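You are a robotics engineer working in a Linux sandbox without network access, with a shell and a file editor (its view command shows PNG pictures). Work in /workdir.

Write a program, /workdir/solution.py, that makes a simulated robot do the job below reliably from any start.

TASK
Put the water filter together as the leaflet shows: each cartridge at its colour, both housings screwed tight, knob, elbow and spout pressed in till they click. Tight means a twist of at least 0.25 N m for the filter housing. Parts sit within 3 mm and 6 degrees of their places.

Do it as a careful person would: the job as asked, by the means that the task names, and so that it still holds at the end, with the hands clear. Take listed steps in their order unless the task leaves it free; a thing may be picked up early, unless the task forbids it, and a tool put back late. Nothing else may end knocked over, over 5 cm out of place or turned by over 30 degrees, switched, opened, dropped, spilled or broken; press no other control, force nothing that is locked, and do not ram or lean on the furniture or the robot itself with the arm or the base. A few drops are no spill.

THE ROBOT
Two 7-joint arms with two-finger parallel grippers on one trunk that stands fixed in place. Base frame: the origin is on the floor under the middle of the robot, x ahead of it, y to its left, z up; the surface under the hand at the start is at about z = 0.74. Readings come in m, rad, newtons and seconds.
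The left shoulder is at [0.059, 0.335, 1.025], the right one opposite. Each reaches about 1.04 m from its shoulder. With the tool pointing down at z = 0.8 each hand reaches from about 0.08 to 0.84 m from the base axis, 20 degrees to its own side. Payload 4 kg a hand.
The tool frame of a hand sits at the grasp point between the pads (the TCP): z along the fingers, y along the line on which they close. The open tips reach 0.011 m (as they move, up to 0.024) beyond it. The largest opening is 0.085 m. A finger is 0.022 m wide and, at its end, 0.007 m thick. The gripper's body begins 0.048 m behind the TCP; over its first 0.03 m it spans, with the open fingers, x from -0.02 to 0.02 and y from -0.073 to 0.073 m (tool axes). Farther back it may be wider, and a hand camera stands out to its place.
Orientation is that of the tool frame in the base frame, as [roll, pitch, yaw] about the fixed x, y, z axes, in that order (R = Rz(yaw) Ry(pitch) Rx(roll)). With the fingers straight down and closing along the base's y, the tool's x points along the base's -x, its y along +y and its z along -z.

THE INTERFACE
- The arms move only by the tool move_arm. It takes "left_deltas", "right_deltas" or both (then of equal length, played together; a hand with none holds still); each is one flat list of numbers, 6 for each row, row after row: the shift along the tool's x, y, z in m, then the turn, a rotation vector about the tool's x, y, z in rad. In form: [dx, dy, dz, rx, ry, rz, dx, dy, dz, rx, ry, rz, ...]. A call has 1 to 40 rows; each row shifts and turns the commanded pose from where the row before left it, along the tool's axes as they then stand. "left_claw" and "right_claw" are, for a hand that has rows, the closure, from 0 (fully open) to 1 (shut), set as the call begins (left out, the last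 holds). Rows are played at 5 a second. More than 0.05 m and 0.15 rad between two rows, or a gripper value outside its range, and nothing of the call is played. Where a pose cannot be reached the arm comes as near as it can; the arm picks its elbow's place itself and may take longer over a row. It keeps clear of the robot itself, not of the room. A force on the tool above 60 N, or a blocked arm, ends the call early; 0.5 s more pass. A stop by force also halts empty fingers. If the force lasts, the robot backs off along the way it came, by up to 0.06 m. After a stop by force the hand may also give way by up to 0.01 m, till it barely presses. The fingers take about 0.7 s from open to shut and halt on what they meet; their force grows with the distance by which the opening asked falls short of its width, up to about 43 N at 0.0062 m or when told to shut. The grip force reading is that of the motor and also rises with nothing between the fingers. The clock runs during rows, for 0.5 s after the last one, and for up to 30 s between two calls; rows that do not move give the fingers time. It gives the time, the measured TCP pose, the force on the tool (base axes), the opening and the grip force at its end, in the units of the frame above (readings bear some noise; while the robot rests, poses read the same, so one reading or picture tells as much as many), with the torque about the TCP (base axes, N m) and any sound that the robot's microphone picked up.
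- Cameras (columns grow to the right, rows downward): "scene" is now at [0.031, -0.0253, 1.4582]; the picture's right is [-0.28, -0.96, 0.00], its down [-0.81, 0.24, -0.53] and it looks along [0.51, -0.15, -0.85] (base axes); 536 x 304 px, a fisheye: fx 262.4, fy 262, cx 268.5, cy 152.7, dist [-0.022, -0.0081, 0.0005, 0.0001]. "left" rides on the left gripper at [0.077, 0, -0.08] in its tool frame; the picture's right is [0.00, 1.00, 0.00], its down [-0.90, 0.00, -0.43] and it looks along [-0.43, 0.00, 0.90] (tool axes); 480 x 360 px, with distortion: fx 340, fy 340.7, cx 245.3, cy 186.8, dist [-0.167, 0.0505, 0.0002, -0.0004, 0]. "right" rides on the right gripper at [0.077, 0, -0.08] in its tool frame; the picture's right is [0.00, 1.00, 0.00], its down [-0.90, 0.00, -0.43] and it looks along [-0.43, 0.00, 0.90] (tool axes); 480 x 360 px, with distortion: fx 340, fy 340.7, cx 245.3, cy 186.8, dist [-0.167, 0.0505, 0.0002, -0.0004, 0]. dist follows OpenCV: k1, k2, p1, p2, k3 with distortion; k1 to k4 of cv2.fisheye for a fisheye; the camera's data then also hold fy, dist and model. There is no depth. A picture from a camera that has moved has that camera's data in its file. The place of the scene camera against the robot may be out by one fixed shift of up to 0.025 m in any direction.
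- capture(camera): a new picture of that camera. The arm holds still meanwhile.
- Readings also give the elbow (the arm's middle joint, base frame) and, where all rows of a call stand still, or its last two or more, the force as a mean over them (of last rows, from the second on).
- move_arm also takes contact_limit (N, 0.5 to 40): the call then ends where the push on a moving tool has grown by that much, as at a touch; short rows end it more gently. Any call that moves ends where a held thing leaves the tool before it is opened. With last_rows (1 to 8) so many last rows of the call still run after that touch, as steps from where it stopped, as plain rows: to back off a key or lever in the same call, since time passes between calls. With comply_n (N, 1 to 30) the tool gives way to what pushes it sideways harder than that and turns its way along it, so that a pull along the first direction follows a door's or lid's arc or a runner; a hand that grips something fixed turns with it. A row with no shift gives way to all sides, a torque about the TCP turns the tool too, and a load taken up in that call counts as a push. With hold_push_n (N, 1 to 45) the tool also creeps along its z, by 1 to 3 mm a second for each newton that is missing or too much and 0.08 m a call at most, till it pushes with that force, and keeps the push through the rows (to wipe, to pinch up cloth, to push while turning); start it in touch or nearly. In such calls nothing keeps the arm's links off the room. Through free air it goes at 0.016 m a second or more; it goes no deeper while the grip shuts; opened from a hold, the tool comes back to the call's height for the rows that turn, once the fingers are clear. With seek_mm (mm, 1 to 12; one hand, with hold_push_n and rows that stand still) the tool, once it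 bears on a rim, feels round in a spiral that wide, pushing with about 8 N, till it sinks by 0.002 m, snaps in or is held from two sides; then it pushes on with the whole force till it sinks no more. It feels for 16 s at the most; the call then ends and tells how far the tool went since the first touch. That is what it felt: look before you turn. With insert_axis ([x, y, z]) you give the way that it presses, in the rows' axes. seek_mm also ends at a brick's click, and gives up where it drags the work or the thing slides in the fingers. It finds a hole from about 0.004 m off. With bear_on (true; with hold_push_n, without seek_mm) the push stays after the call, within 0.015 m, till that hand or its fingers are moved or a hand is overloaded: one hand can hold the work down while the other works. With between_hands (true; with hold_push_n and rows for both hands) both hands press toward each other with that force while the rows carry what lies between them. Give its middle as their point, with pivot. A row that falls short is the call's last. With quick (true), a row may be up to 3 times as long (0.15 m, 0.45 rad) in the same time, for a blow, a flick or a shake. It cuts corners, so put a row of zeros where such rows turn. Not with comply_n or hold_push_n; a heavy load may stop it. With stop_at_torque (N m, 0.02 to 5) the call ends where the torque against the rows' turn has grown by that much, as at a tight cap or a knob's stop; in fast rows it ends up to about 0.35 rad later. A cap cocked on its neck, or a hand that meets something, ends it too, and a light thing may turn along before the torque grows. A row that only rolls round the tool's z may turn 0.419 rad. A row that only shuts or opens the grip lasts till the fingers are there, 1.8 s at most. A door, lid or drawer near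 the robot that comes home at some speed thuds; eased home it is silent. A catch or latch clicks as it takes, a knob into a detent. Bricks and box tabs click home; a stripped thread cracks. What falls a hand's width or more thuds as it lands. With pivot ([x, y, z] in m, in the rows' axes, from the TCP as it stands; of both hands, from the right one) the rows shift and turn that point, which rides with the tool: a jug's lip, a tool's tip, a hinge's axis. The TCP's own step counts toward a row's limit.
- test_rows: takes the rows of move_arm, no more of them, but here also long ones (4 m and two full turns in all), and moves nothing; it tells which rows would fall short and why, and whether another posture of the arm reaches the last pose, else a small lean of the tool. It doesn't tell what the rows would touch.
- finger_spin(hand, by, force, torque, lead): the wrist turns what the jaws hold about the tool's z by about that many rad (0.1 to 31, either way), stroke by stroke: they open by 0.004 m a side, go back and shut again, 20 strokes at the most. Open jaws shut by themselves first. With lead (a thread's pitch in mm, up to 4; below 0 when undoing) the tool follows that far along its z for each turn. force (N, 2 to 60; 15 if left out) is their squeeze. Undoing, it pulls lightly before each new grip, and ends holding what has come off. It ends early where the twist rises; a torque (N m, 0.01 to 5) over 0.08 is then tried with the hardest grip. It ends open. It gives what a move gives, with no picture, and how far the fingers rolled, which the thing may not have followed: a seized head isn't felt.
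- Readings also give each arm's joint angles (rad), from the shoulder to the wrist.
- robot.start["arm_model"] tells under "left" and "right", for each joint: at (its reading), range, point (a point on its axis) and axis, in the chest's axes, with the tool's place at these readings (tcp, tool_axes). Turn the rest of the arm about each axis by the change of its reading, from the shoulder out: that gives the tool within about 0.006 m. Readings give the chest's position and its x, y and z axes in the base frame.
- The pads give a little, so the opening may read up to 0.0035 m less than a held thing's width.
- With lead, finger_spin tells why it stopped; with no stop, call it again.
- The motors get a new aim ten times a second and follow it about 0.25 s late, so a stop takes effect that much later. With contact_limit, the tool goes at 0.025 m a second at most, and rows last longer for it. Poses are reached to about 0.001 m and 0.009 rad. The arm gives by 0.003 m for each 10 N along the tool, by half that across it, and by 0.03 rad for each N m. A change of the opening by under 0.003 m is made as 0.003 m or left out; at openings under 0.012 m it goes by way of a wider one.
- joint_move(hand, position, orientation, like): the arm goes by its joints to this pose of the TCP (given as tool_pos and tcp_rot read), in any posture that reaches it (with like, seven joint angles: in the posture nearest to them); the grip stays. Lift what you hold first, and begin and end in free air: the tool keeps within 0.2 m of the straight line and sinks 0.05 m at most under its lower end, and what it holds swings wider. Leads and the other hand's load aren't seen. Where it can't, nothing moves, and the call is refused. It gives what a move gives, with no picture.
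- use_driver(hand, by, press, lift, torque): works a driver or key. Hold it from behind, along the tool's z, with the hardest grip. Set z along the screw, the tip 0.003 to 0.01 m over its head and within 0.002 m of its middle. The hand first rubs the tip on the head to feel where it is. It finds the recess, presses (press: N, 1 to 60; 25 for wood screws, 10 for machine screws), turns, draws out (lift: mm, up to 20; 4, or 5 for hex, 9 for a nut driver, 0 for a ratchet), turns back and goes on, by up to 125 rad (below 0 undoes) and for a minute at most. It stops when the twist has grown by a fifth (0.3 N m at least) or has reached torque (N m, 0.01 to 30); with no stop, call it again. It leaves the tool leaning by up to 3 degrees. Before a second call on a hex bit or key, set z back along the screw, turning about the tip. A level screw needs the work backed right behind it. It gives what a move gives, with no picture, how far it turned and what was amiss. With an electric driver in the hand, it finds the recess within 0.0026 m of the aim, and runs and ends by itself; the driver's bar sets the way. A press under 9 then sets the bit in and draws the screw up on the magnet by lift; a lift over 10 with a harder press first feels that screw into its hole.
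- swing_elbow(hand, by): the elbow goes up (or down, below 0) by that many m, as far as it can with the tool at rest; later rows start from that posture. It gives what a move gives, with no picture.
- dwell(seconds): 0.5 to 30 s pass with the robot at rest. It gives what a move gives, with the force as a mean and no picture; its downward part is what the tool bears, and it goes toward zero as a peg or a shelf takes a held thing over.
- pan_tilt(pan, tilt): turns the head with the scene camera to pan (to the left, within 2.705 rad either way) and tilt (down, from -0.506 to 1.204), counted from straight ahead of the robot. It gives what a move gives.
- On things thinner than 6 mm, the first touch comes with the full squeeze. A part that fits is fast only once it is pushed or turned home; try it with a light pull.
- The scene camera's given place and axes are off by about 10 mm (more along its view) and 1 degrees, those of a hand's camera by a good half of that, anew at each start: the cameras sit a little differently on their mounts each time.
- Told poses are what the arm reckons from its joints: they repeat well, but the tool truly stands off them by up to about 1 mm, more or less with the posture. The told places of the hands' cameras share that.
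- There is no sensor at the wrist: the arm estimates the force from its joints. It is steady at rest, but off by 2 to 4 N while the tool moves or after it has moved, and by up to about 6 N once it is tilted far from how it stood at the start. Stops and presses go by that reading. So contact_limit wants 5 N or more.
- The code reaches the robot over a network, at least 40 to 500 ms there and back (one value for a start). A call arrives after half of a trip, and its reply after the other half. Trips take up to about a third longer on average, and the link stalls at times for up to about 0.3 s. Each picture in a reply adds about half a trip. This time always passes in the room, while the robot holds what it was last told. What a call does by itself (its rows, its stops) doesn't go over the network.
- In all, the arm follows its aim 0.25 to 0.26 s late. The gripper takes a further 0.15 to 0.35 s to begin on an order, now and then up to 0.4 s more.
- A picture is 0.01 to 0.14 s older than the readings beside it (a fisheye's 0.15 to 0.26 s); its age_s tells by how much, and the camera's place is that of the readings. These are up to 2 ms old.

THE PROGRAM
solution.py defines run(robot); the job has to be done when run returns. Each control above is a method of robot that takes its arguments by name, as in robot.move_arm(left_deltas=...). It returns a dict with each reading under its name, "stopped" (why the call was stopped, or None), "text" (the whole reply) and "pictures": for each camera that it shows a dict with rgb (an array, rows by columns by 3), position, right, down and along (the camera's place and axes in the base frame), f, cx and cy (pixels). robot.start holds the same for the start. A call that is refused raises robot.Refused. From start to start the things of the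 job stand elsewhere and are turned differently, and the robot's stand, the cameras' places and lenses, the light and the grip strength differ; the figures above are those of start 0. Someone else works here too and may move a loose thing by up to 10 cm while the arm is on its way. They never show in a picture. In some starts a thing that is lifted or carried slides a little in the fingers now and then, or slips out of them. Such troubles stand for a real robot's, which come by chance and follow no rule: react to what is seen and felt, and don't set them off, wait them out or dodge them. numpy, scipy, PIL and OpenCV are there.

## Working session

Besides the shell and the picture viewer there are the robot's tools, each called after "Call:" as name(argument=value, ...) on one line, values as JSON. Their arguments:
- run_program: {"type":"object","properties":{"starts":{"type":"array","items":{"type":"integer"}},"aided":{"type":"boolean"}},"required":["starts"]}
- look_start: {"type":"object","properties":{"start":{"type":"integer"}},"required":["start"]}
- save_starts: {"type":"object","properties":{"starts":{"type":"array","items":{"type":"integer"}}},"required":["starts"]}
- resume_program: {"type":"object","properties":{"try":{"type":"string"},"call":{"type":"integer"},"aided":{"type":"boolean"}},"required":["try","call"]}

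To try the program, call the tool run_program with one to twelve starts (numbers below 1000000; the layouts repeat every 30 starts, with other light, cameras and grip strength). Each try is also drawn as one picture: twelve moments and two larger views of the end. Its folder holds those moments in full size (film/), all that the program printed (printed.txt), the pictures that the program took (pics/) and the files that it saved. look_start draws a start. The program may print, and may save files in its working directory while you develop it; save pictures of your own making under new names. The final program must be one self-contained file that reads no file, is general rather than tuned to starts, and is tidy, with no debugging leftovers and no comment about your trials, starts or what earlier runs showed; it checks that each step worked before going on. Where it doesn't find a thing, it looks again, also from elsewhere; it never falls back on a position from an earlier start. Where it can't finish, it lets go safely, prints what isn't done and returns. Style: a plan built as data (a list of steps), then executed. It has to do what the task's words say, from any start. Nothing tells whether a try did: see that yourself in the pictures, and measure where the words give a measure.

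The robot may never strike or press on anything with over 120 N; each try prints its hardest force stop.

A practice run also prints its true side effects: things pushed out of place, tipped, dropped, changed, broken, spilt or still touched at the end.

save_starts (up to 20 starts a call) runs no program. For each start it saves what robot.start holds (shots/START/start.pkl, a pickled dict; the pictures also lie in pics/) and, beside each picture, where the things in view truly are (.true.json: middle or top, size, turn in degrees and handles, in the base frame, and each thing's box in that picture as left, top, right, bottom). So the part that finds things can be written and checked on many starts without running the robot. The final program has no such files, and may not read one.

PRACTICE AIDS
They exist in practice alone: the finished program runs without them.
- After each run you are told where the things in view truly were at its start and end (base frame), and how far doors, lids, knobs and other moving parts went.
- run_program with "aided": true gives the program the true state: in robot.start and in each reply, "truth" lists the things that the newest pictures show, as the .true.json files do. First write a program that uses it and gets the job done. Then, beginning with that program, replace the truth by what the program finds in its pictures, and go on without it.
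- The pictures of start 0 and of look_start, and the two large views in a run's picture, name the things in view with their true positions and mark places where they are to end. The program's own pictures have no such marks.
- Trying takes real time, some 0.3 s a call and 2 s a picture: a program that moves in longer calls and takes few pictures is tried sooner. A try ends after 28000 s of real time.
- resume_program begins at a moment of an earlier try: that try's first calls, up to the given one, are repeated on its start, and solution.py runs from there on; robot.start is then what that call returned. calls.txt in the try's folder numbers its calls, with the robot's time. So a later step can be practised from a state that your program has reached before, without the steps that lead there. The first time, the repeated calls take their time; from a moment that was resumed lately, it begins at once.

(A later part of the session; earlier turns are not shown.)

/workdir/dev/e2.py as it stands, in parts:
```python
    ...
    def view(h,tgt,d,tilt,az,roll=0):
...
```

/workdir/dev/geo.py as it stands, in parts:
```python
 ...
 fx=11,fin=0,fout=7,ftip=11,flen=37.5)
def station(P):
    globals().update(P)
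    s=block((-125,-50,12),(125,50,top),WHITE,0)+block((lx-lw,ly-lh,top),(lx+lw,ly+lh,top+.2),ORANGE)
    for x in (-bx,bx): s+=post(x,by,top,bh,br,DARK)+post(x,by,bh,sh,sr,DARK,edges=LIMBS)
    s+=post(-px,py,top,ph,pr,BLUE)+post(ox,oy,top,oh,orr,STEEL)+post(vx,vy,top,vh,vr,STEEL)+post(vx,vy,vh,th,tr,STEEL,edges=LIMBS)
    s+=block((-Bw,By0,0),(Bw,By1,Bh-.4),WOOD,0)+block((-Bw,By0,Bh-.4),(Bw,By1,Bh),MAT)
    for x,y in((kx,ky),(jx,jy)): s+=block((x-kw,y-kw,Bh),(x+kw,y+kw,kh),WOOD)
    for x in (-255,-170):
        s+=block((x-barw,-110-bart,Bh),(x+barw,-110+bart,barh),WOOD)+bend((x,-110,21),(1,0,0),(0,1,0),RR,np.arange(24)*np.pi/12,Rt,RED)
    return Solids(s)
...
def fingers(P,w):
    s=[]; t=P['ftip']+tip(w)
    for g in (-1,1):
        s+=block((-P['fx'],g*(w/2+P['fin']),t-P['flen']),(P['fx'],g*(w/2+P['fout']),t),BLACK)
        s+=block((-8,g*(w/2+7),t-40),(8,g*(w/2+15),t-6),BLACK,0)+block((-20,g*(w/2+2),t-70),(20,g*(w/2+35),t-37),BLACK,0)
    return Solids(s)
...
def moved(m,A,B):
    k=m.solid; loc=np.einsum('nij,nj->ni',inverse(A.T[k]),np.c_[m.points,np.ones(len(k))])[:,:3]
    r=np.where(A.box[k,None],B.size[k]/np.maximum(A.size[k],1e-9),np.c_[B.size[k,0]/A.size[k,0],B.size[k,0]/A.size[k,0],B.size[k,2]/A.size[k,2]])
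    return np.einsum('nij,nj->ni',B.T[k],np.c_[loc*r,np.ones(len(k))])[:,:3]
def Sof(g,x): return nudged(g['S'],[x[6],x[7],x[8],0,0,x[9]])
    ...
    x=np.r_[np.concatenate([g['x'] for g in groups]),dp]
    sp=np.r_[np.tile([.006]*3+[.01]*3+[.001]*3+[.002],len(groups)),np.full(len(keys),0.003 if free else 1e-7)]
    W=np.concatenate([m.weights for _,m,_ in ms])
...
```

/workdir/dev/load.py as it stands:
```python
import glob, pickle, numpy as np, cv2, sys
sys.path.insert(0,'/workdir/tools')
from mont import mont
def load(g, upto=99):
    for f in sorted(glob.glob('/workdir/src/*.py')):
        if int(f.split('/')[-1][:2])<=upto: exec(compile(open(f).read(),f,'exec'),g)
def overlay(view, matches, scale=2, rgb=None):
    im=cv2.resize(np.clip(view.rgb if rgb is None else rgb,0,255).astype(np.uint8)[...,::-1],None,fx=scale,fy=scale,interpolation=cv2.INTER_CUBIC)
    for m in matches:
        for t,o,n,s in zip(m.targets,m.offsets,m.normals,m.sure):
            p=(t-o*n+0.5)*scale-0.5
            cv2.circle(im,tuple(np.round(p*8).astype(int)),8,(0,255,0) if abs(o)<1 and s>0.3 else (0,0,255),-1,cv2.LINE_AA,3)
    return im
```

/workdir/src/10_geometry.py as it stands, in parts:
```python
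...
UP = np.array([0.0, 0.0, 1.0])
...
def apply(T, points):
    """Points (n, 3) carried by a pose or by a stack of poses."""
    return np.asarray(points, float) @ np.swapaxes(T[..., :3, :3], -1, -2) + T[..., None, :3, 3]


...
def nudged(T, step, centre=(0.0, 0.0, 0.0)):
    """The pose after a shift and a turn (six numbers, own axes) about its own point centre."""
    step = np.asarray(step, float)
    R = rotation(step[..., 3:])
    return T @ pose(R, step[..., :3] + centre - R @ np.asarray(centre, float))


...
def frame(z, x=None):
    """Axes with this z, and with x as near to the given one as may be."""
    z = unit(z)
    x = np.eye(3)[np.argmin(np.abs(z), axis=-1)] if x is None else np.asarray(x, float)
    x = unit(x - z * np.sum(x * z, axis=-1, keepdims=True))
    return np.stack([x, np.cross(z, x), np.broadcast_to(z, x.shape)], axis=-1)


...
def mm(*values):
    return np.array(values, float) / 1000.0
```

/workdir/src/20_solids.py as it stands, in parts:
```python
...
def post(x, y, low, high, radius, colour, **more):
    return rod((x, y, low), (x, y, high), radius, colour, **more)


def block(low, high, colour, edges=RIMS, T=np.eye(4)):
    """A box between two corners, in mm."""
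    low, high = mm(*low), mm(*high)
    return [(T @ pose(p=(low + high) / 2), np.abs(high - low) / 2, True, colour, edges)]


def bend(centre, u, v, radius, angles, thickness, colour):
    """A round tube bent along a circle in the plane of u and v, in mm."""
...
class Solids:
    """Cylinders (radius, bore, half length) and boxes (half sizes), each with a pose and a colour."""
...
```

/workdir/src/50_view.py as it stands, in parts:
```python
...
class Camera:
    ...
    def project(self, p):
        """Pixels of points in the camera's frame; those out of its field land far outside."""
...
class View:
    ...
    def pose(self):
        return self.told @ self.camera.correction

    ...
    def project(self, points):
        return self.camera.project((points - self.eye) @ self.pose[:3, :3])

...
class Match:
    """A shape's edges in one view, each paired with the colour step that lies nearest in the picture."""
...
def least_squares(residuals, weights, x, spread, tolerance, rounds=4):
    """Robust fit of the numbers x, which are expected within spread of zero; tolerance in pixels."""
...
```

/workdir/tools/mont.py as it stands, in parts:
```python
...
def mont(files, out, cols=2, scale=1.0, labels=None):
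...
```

View /workdir/v/a.png

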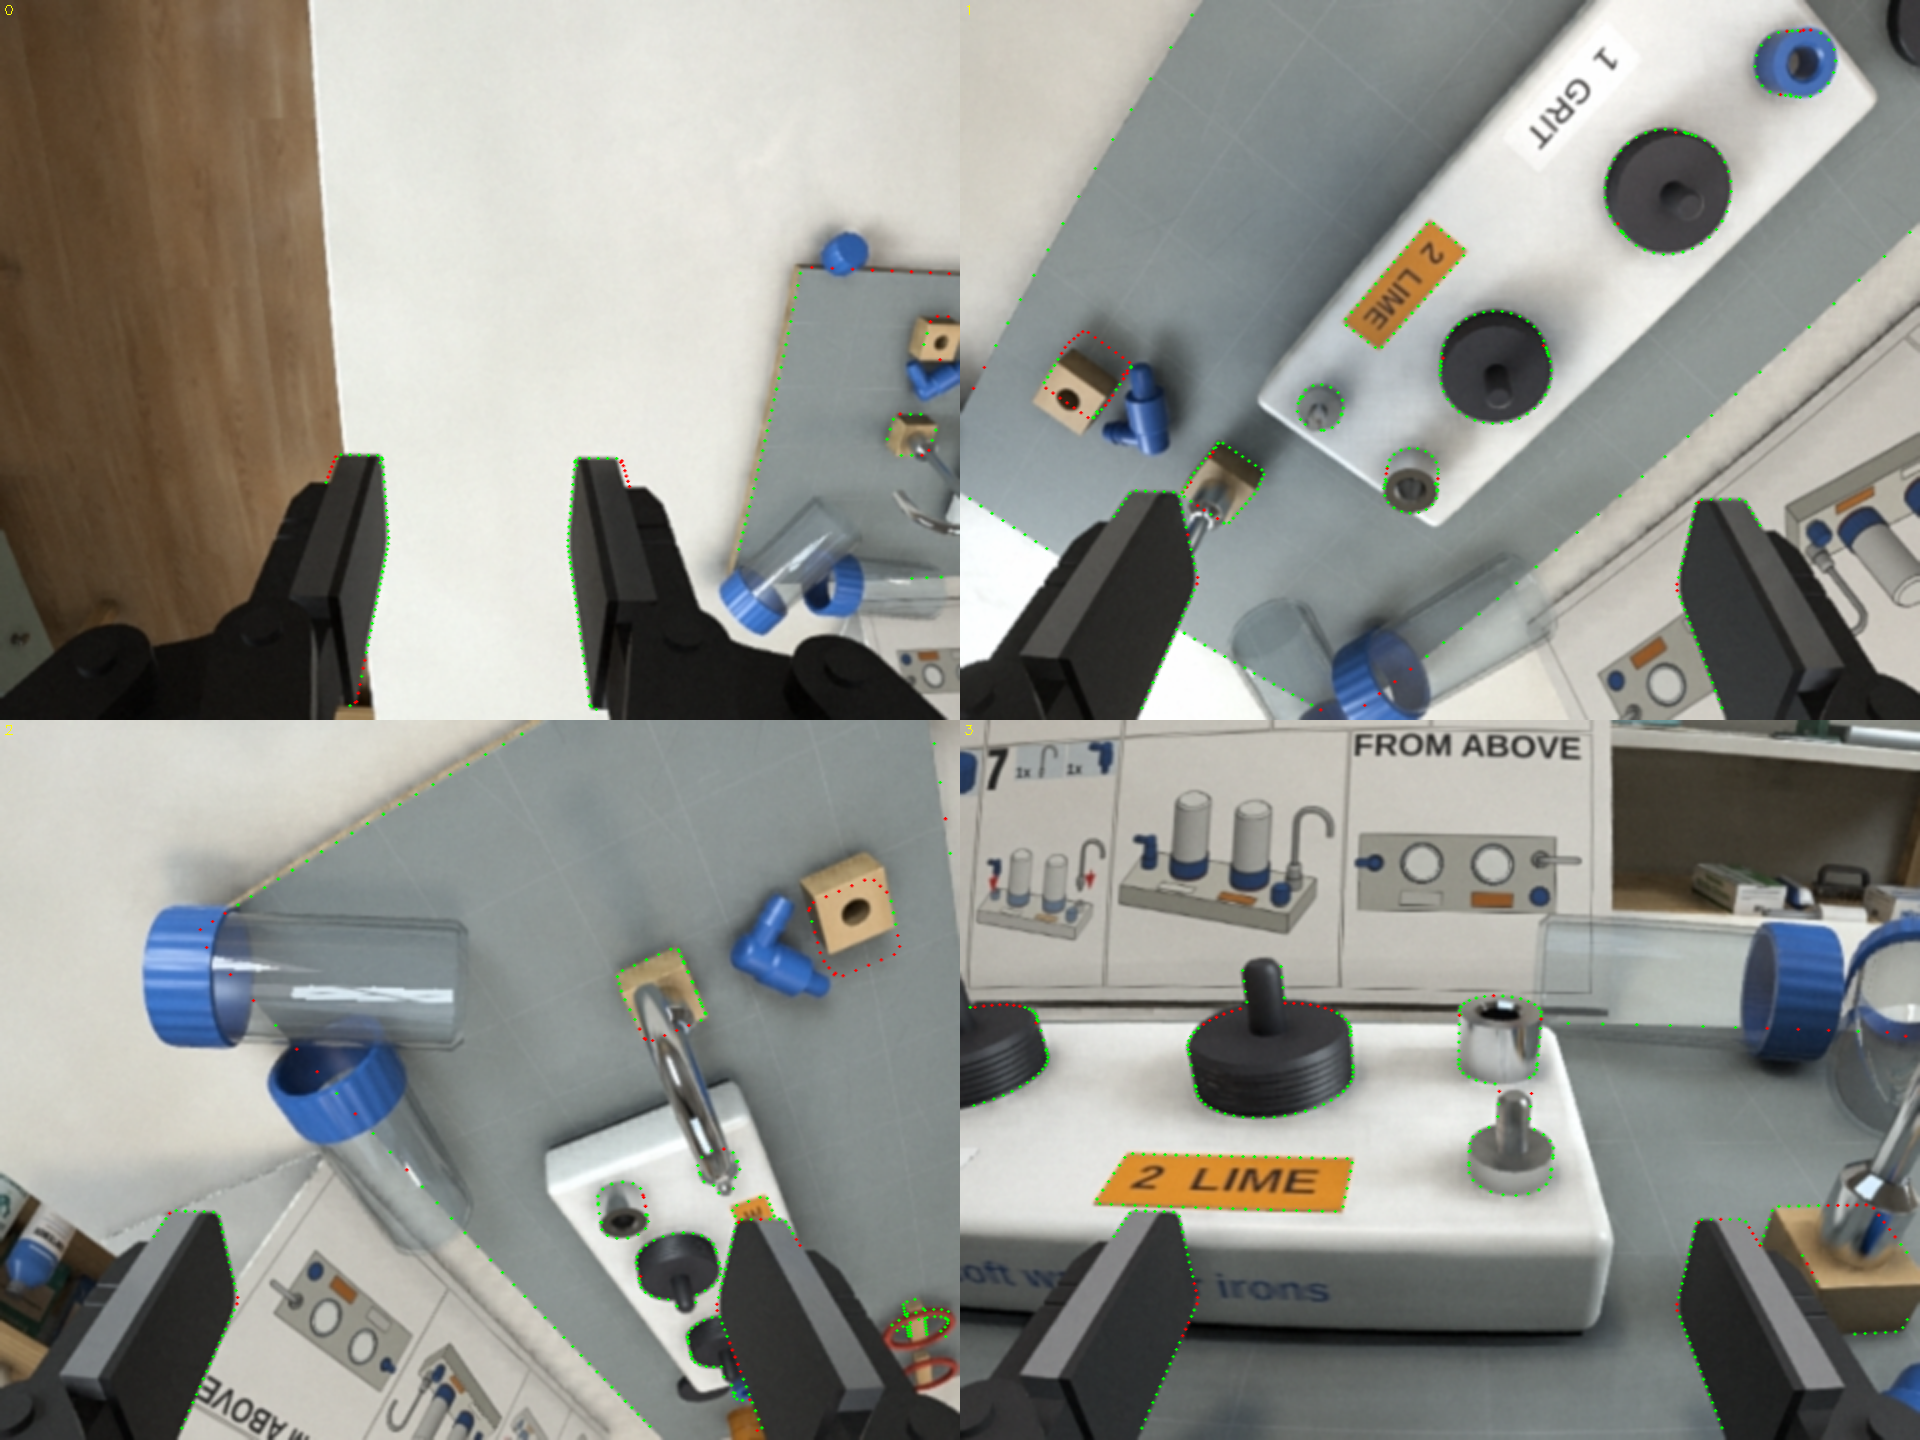

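```bash
cd /workdir/dev; python3 - <<'E'
s=open('geo.py').read()
a=s.index('P0=dict'); b=s.index('def station')
s=s[:a]+'''P0=dict(top=44,bx=45,by=12,br=21,bh=56,sr=5,sh=75,px=105,py=12,pr=11,ph=60,ox=105,oy=20,orr=11,oh=60,vx=105,vy=-28,vr=9,vh=50,tr=3.5,th=62,
 lx=45,ly=-34,lw=26,lh=9,Bw=300,By0=-160,By1=120,Bh=12,kx=190,ky=-115,kw=13,kh=28,jx=185,jy=-35,barw=28,bart=6,barh=19,RR=23.7,Rt=4,
 fx=11,fin=0,fout=7,ftip=11,flen=37.5,fr=5)
'''+s[b:]
s=s.replace("""        s+=block((-P['fx'],g*(w/2+P['fin']),t-P['flen']),(P['fx'],g*(w/2+P['fout']),t),BLACK)
""","""        a,b,r=g*(w/2+P['fin']),g*(w/2+P['fout']),P['fr']
        s+=block((-P['fx'],a,t-P['flen']),(P['fx'],b,t-r),BLACK)+block((r-P['fx'],a,t-2*r),(P['fx']-r,b,t),BLACK)
        for e in (-1,1): s+=rod((e*(P['fx']-r),a,t-r),(e*(P['fx']-r),b,t-r),r,BLACK)
""")
s=s.replace("np.full(len(keys),0.003 if free else 1e-7)]","[0.003 if free and k not in ('top','bx','by') else 1e-7 for k in keys]]")
s=s[:s.index("  sel=")]
open('geo.py','w').write(s)
E
python3 geo.py | tail -8
cat > geo2.py <<'E'
from geo import *
P,X=pickle.load(open('geo.pkl','rb'))
for g,(_,_,x) in zip(groups,X):
    g['x']=x; g['cam'].correction=nudged(np.eye(4),x[:6])
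    for v in g['views']: v.hands=fingers(P,v.w).at(v.tool)
ST=station(P)
def cart(Q,c): return post(0,0,0,Q['h'],Q['r'],c)+post(0,0,Q['h'],Q['H'],Q['p'],c)
def spout(Q):
    return post(0,0,12,Q['ch'],Q['cr'],STEEL,edges=LIMBS)+post(0,0,Q['ch']+5,Q['z'],Q['t'],STEEL,edges=LIMBS)+bend((Q['R'],0,Q['z']),(1,0,0),(0,0,1),Q['R'],(np.arange(12)+.5)*np.pi/12,2*Q['t'],STEEL)+post(2*Q['R'],0,Q['e'],Q['z'],Q['t'],STEEL)
def elbow(Q):
    return post(0,0,0,Q['a'],Q['sr'],BLUE)+post(0,0,Q['a'],Q['b'],Q['r'],BLUE)+post(0,0,Q['b'],Q['H'],Q['n'],BLUE)+rod((0,0,Q['z']),(-Q['m'],0,Q['z']),Q['br'],BLUE)+rod((-Q['m'],0,Q['z']),(-Q['L'],0,Q['z']),Q['tr'],BLUE)
def lying(p,ang,c,z=None):
    a=np.radians(ang); ax=np.array([np.cos(a),np.sin(a),0]); return pose(frame(ax,z if z is not None else UP),mm(*p)-c/1000*ax)
J={'resin':(lambda Q:cart(Q,ORANGE),dict(h=82,H=92,r=17,p=5),[(0,pose(p=mm(-256,39,12))),(28,pose(p=mm(-214,33,12)))]),
 'pleat':(lambda Q:post(0,0,0,Q['c'],Q['r'],PLEATS)+post(0,0,Q['c'],Q['h'],Q['R'],WHITE)+post(0,0,Q['h'],92,5,WHITE),dict(c=76,h=82,r=16,R=17),[(0,pose(p=mm(-170,-25,12))),(28,pose(p=mm(-179,-44,12))),(3,pose(p=mm(-197,-1,12)))]),
 'disc':(lambda Q:post(0,0,0,Q['h'],Q['r'],DARK,bore=5.5),dict(h=8,r=20.8),[(0,pose(p=mm(-172,54,12))),(28,pose(p=mm(-289,62,12))),(3,pose(p=mm(-204,106,12))),(28,pose(p=mm(42,-127,12)))]),
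 'housing':(lambda Q:post(0,0,0,Q['h'],Q['r'],BLUE,bore=22)+post(0,0,Q['h'],Q['H'],Q['t'],GLASS),dict(h=22,r=26.2,t=24,H=112),[(3,pose(p=mm(175,65,12))),(3,pose(p=mm(260,65,12))),(28,pose(p=mm(175,65,12))),(0,lying((181,104,37),170,56)),(0,lying((265,75,37),-123,56))]),
 'knob':(lambda Q:post(0,0,0,Q['h'],Q['r'],BLUE),dict(h=20,r=13),[(3,pose(p=mm(281,-124,12))),(28,pose(p=mm(285,-179,0)))]),
 'elbow':(elbow,dict(a=12,b=28,H=44,sr=5,r=9,n=7,z=37,m=17,L=25,br=6,tr=5),[(0,lying((172,-95,21),39+0,22,[-0.63,0.77,0]))]),
 'spout':(spout,dict(ch=26,cr=9,z=100,t=4.5,R=24,e=85),[(s,pose(p=mm(185,-35,15))) for s in (0,3,28)])}
ims=[]
for name,(fn,Q0,inst) in J.items():
    keys=list(Q0); x=np.zeros(6*len(inst)+len(keys)); n=6*len(inst)
    if name=='elbow': inst=[(0,pose(frame([np.cos(np.radians(39)),np.sin(np.radians(39)),0],[-np.sin(np.radians(39)),np.cos(np.radians(39)),0]),mm(179,-90,21))@pose(p=mm(8,0,-22)))]
    for reach,free in [(10,0),(8,0),(5,0),(5,1),(4,1),(3,1),(3,1),(2,1),(2,1)]:
        A=Solids(fn({k:Q0[k]+1000*d for k,d in zip(keys,x[n:])})); ms=[]
        for i,(st,T) in enumerate(inst):
            for g in groups:
                if g['st']==st:
                    S=Sof(g,g['x'])
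                    for v in g['views']:
                        m=Match(v,A,nudged(S@T,x[6*i:6*i+6]),ST.at(S),reach)
                        if len(m.points): ms.append((i,S@T,m))
        def res(x):
            B=Solids(fn({k:Q0[k]+1000*d for k,d in zip(keys,x[n:])}))
            return np.concatenate([np.sum((m.view.project(apply(nudged(T,x[6*i:6*i+6]),moved(m,A,B)))-m.targets)*m.normals,axis=1) for i,T,m in ms])
        sp=np.r_[np.concatenate([[.003,.003,.0001,.001,.001,.001] if T[2,2]>.99 and name!='spout' else [.004,.004,.0003 if name=='spout' else .004,.1,.1,.1] for _,T in inst]),np.full(len(keys),.003 if free else 1e-7)]
        x=least_squares(res,np.concatenate([m.weights for _,_,m in ms]),x,sp,reach*.5)
    print(name,{k:round(float(Q0[k]+1000*d),2) for k,d in zip(keys,x[n:])},np.round(x[:n].reshape(-1,6)*1000,1).tolist())
    for _,_,m in sorted(ms,key=lambda t:-len(t[2].points))[:2 if name in('housing','elbow','spout','pleat','resin') else 1]:
        c=m.targets.mean(0); r=max(np.abs(m.targets-c).max()+8,30); im=overlay(m.view,[m],4)
        ims.append(cv2.resize(cv2.getRectSubPix(im,(int(8*r),int(8*r)),tuple(4*c)),(400,400),interpolation=cv2.INTER_AREA))
mont(ims,'../v/a.png',4)
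E
python3 geo2.py
```

```text
11 0.244
{'top': 44.0, 'bx': 45.0, 'by': 12.0, 'br': 20.99, 'bh': 55.99, 'sr': 4.75, 'sh': 75.0, 'px': 104.92, 'py': 12.04, 'pr': 10.56, 'ph': 59.77, 'ox': 104.93, 'oy': 19.86, 'orr': 10.82, 'oh': 59.88, 'vx': 104.95, 'vy': -28.03, 'vr': 8.89, 'vh': 49.66, 'tr': 3.44, 'th': 62.0, 'lx': 44.94, 'ly': -34.07, 'lw': 25.89, 'lh': 8.85, 'Bw': 299.83, 'By0': -160.08, 'By1': 119.96, 'Bh': 11.35, 'kx': 189.96, 'ky': -114.87, 'kw': 13.32, 'kh': 28.02, 'jx': 185.12, 'jy': -34.8, 'barw': 28.43, 'bart': 5.76, 'barh': 18.25, 'RR': 23.55, 'Rt': 5.09, 'fx': 11.05, 'fin': 0.07, 'fout': 6.49, 'ftip': 11.17, 'flen': 37.41, 'fr': 5.66}
0 left [ -1.    2.2   1.1 -15.1   9.4  -2.2   0.3  -0.4   0.6  -0.3]
0 right [  1.7   2.    3.1  -6.    2.8 -13.8  -0.5   0.4  -0.   -0.3]
3 left [  5.4 -11.5   3.6  -5.5   4.2  -8.2   0.2   0.2   0.    1.1]
3 right [ 4.1 -5.   8.4 -4.7 -3.8 -2.7  0.2  0.   0.2  0.1]
28 left [-0.4  5.1 -5.1 -2.3 -4.   4.9 -0.1 -0.4 -0.1  0.3]
28 right [-10.1  -0.2  -5.3 -25.9  11.7  -5.1   0.7  -0.5   0.2   0.1]
resin {'h': 81.58, 'H': 91.46, 'r': 16.55, 'p': 4.44} [[0.3, 0.0, 0.0, 0.7, -1.0, 0.0], [0.4, 0.1, 0.1, -0.3, -0.3, 0.0]]
pleat {'c': 75.69, 'h': 81.75, 'r': 16.79, 'R': 17.07} [[0.2, 0.1, -0.2, -0.0, -1.2, 0.0], [0.3, 0.1, -0.0, -0.1, -0.2, -0.0], [0.3, 0.1, -0.1, -0.4, -0.2, 0.0]]
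disc {'h': 6.65, 'r': 20.77} [[-0.1, -0.0, 0.2, -0.4, 0.2, 0.0], [0.2, 0.2, 0.2, -0.1, -0.1, 0.0], [0.2, 0.1, 0.2, -0.2, 0.1, -0.0], [-0.2, 0.1, 0.4, 0.1, 0.1, 0.0]]
housing {'h': 23.66, 'r': 26.2, 't': 24.61, 'H': 108.45} [[0.1, -0.2, 0.3, -0.6, -0.1, 0.0], [0.1, -0.3, 0.3, -0.8, -0.1, 0.0], [0.0, 0.1, 0.3, 0.2, -0.3, -0.0], [1.5, -0.1, 0.1, 8.1, -23.1, 0.0], [1.6, -0.6, 0.3, 0.2, -20.8, -0.1]]
knob {'h': 17.87, 'r': 12.19} [[0.3, -0.1, 0.1, -0.1, 0.0, -0.0], [-0.1, 0.2, 0.0, -0.0, 0.0, -0.0]]
elbow {'a': 12.23, 'b': 28.47, 'H': 40.68, 'sr': 4.65, 'r': 8.49, 'n': 7.09, 'z': 35.84, 'm': 15.69, 'L': 24.34, 'br': 4.94, 'tr': 4.72} [[0.1, 0.9, 1.9, 33.7, -11.4, 155.3]]
spout {'ch': 26.0, 'cr': 8.35, 'z': 100.06, 't': 3.11, 'R': 23.87, 'e': 85.12} [[3.8, 0.6, 0.3, 18.4, -16.6, 13.1], [-0.6, -0.3, -0.0, -3.1, 78.1, -15.8], [-0.7, 0.2, -0.3, 4.7, 79.9, -0.4]]
```

View /workdir/v/a.png

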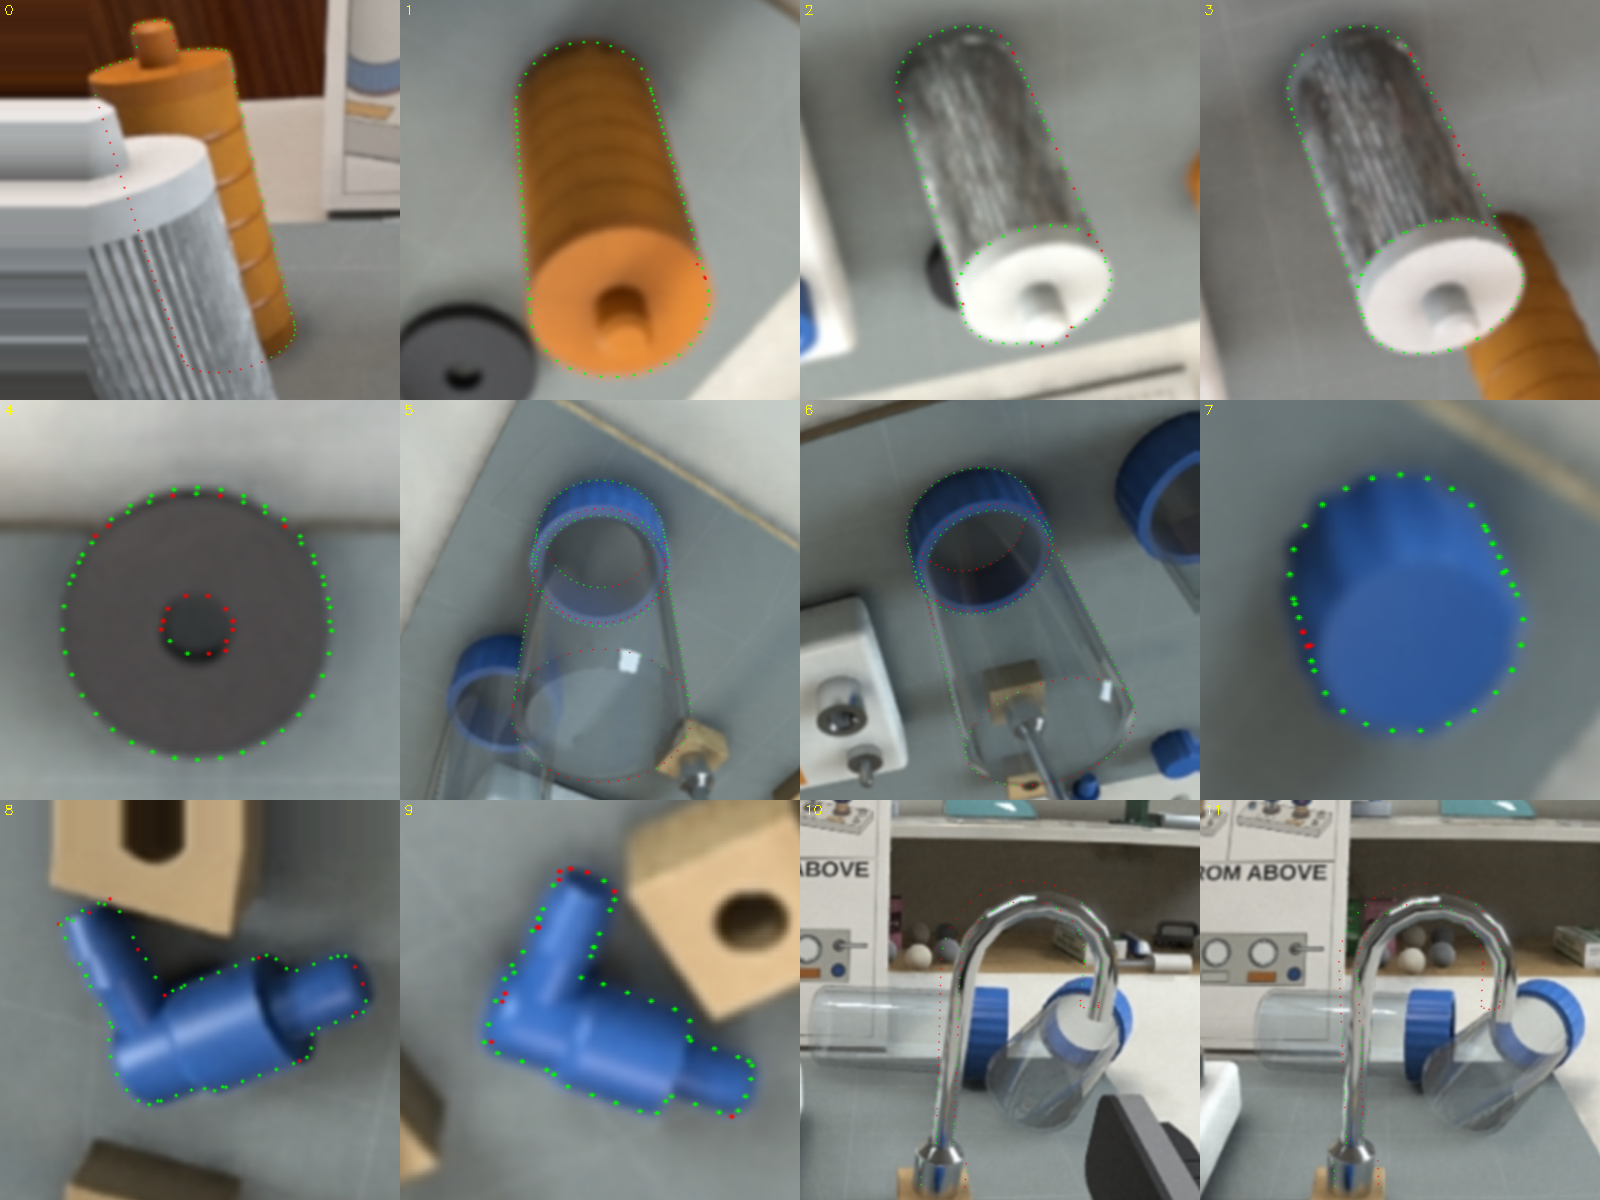

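```bash
cd /workdir; ls; ls src dev tools runs; wc -l src/*
```

```text
dev
pics
runs
shots
solution.py
src
start0
tools
v
dev:
dry.py
e1.py
e2.py
e3.py
geo.pkl
geo.py
geo2.py
load.py
xlib.py

runs:
002_start1
004_start0
005_start0
005_start28
005_start3
006_start0
007_start0

src:
00_head.py
10_geometry.py
20_solids.py
40_arm.py
50_view.py

tools:
mont.py
truth.py
    7 src/00_head.py
   86 src/10_geometry.py
  131 src/20_solids.py
   89 src/40_arm.py
  153 src/50_view.py
  466 total
```

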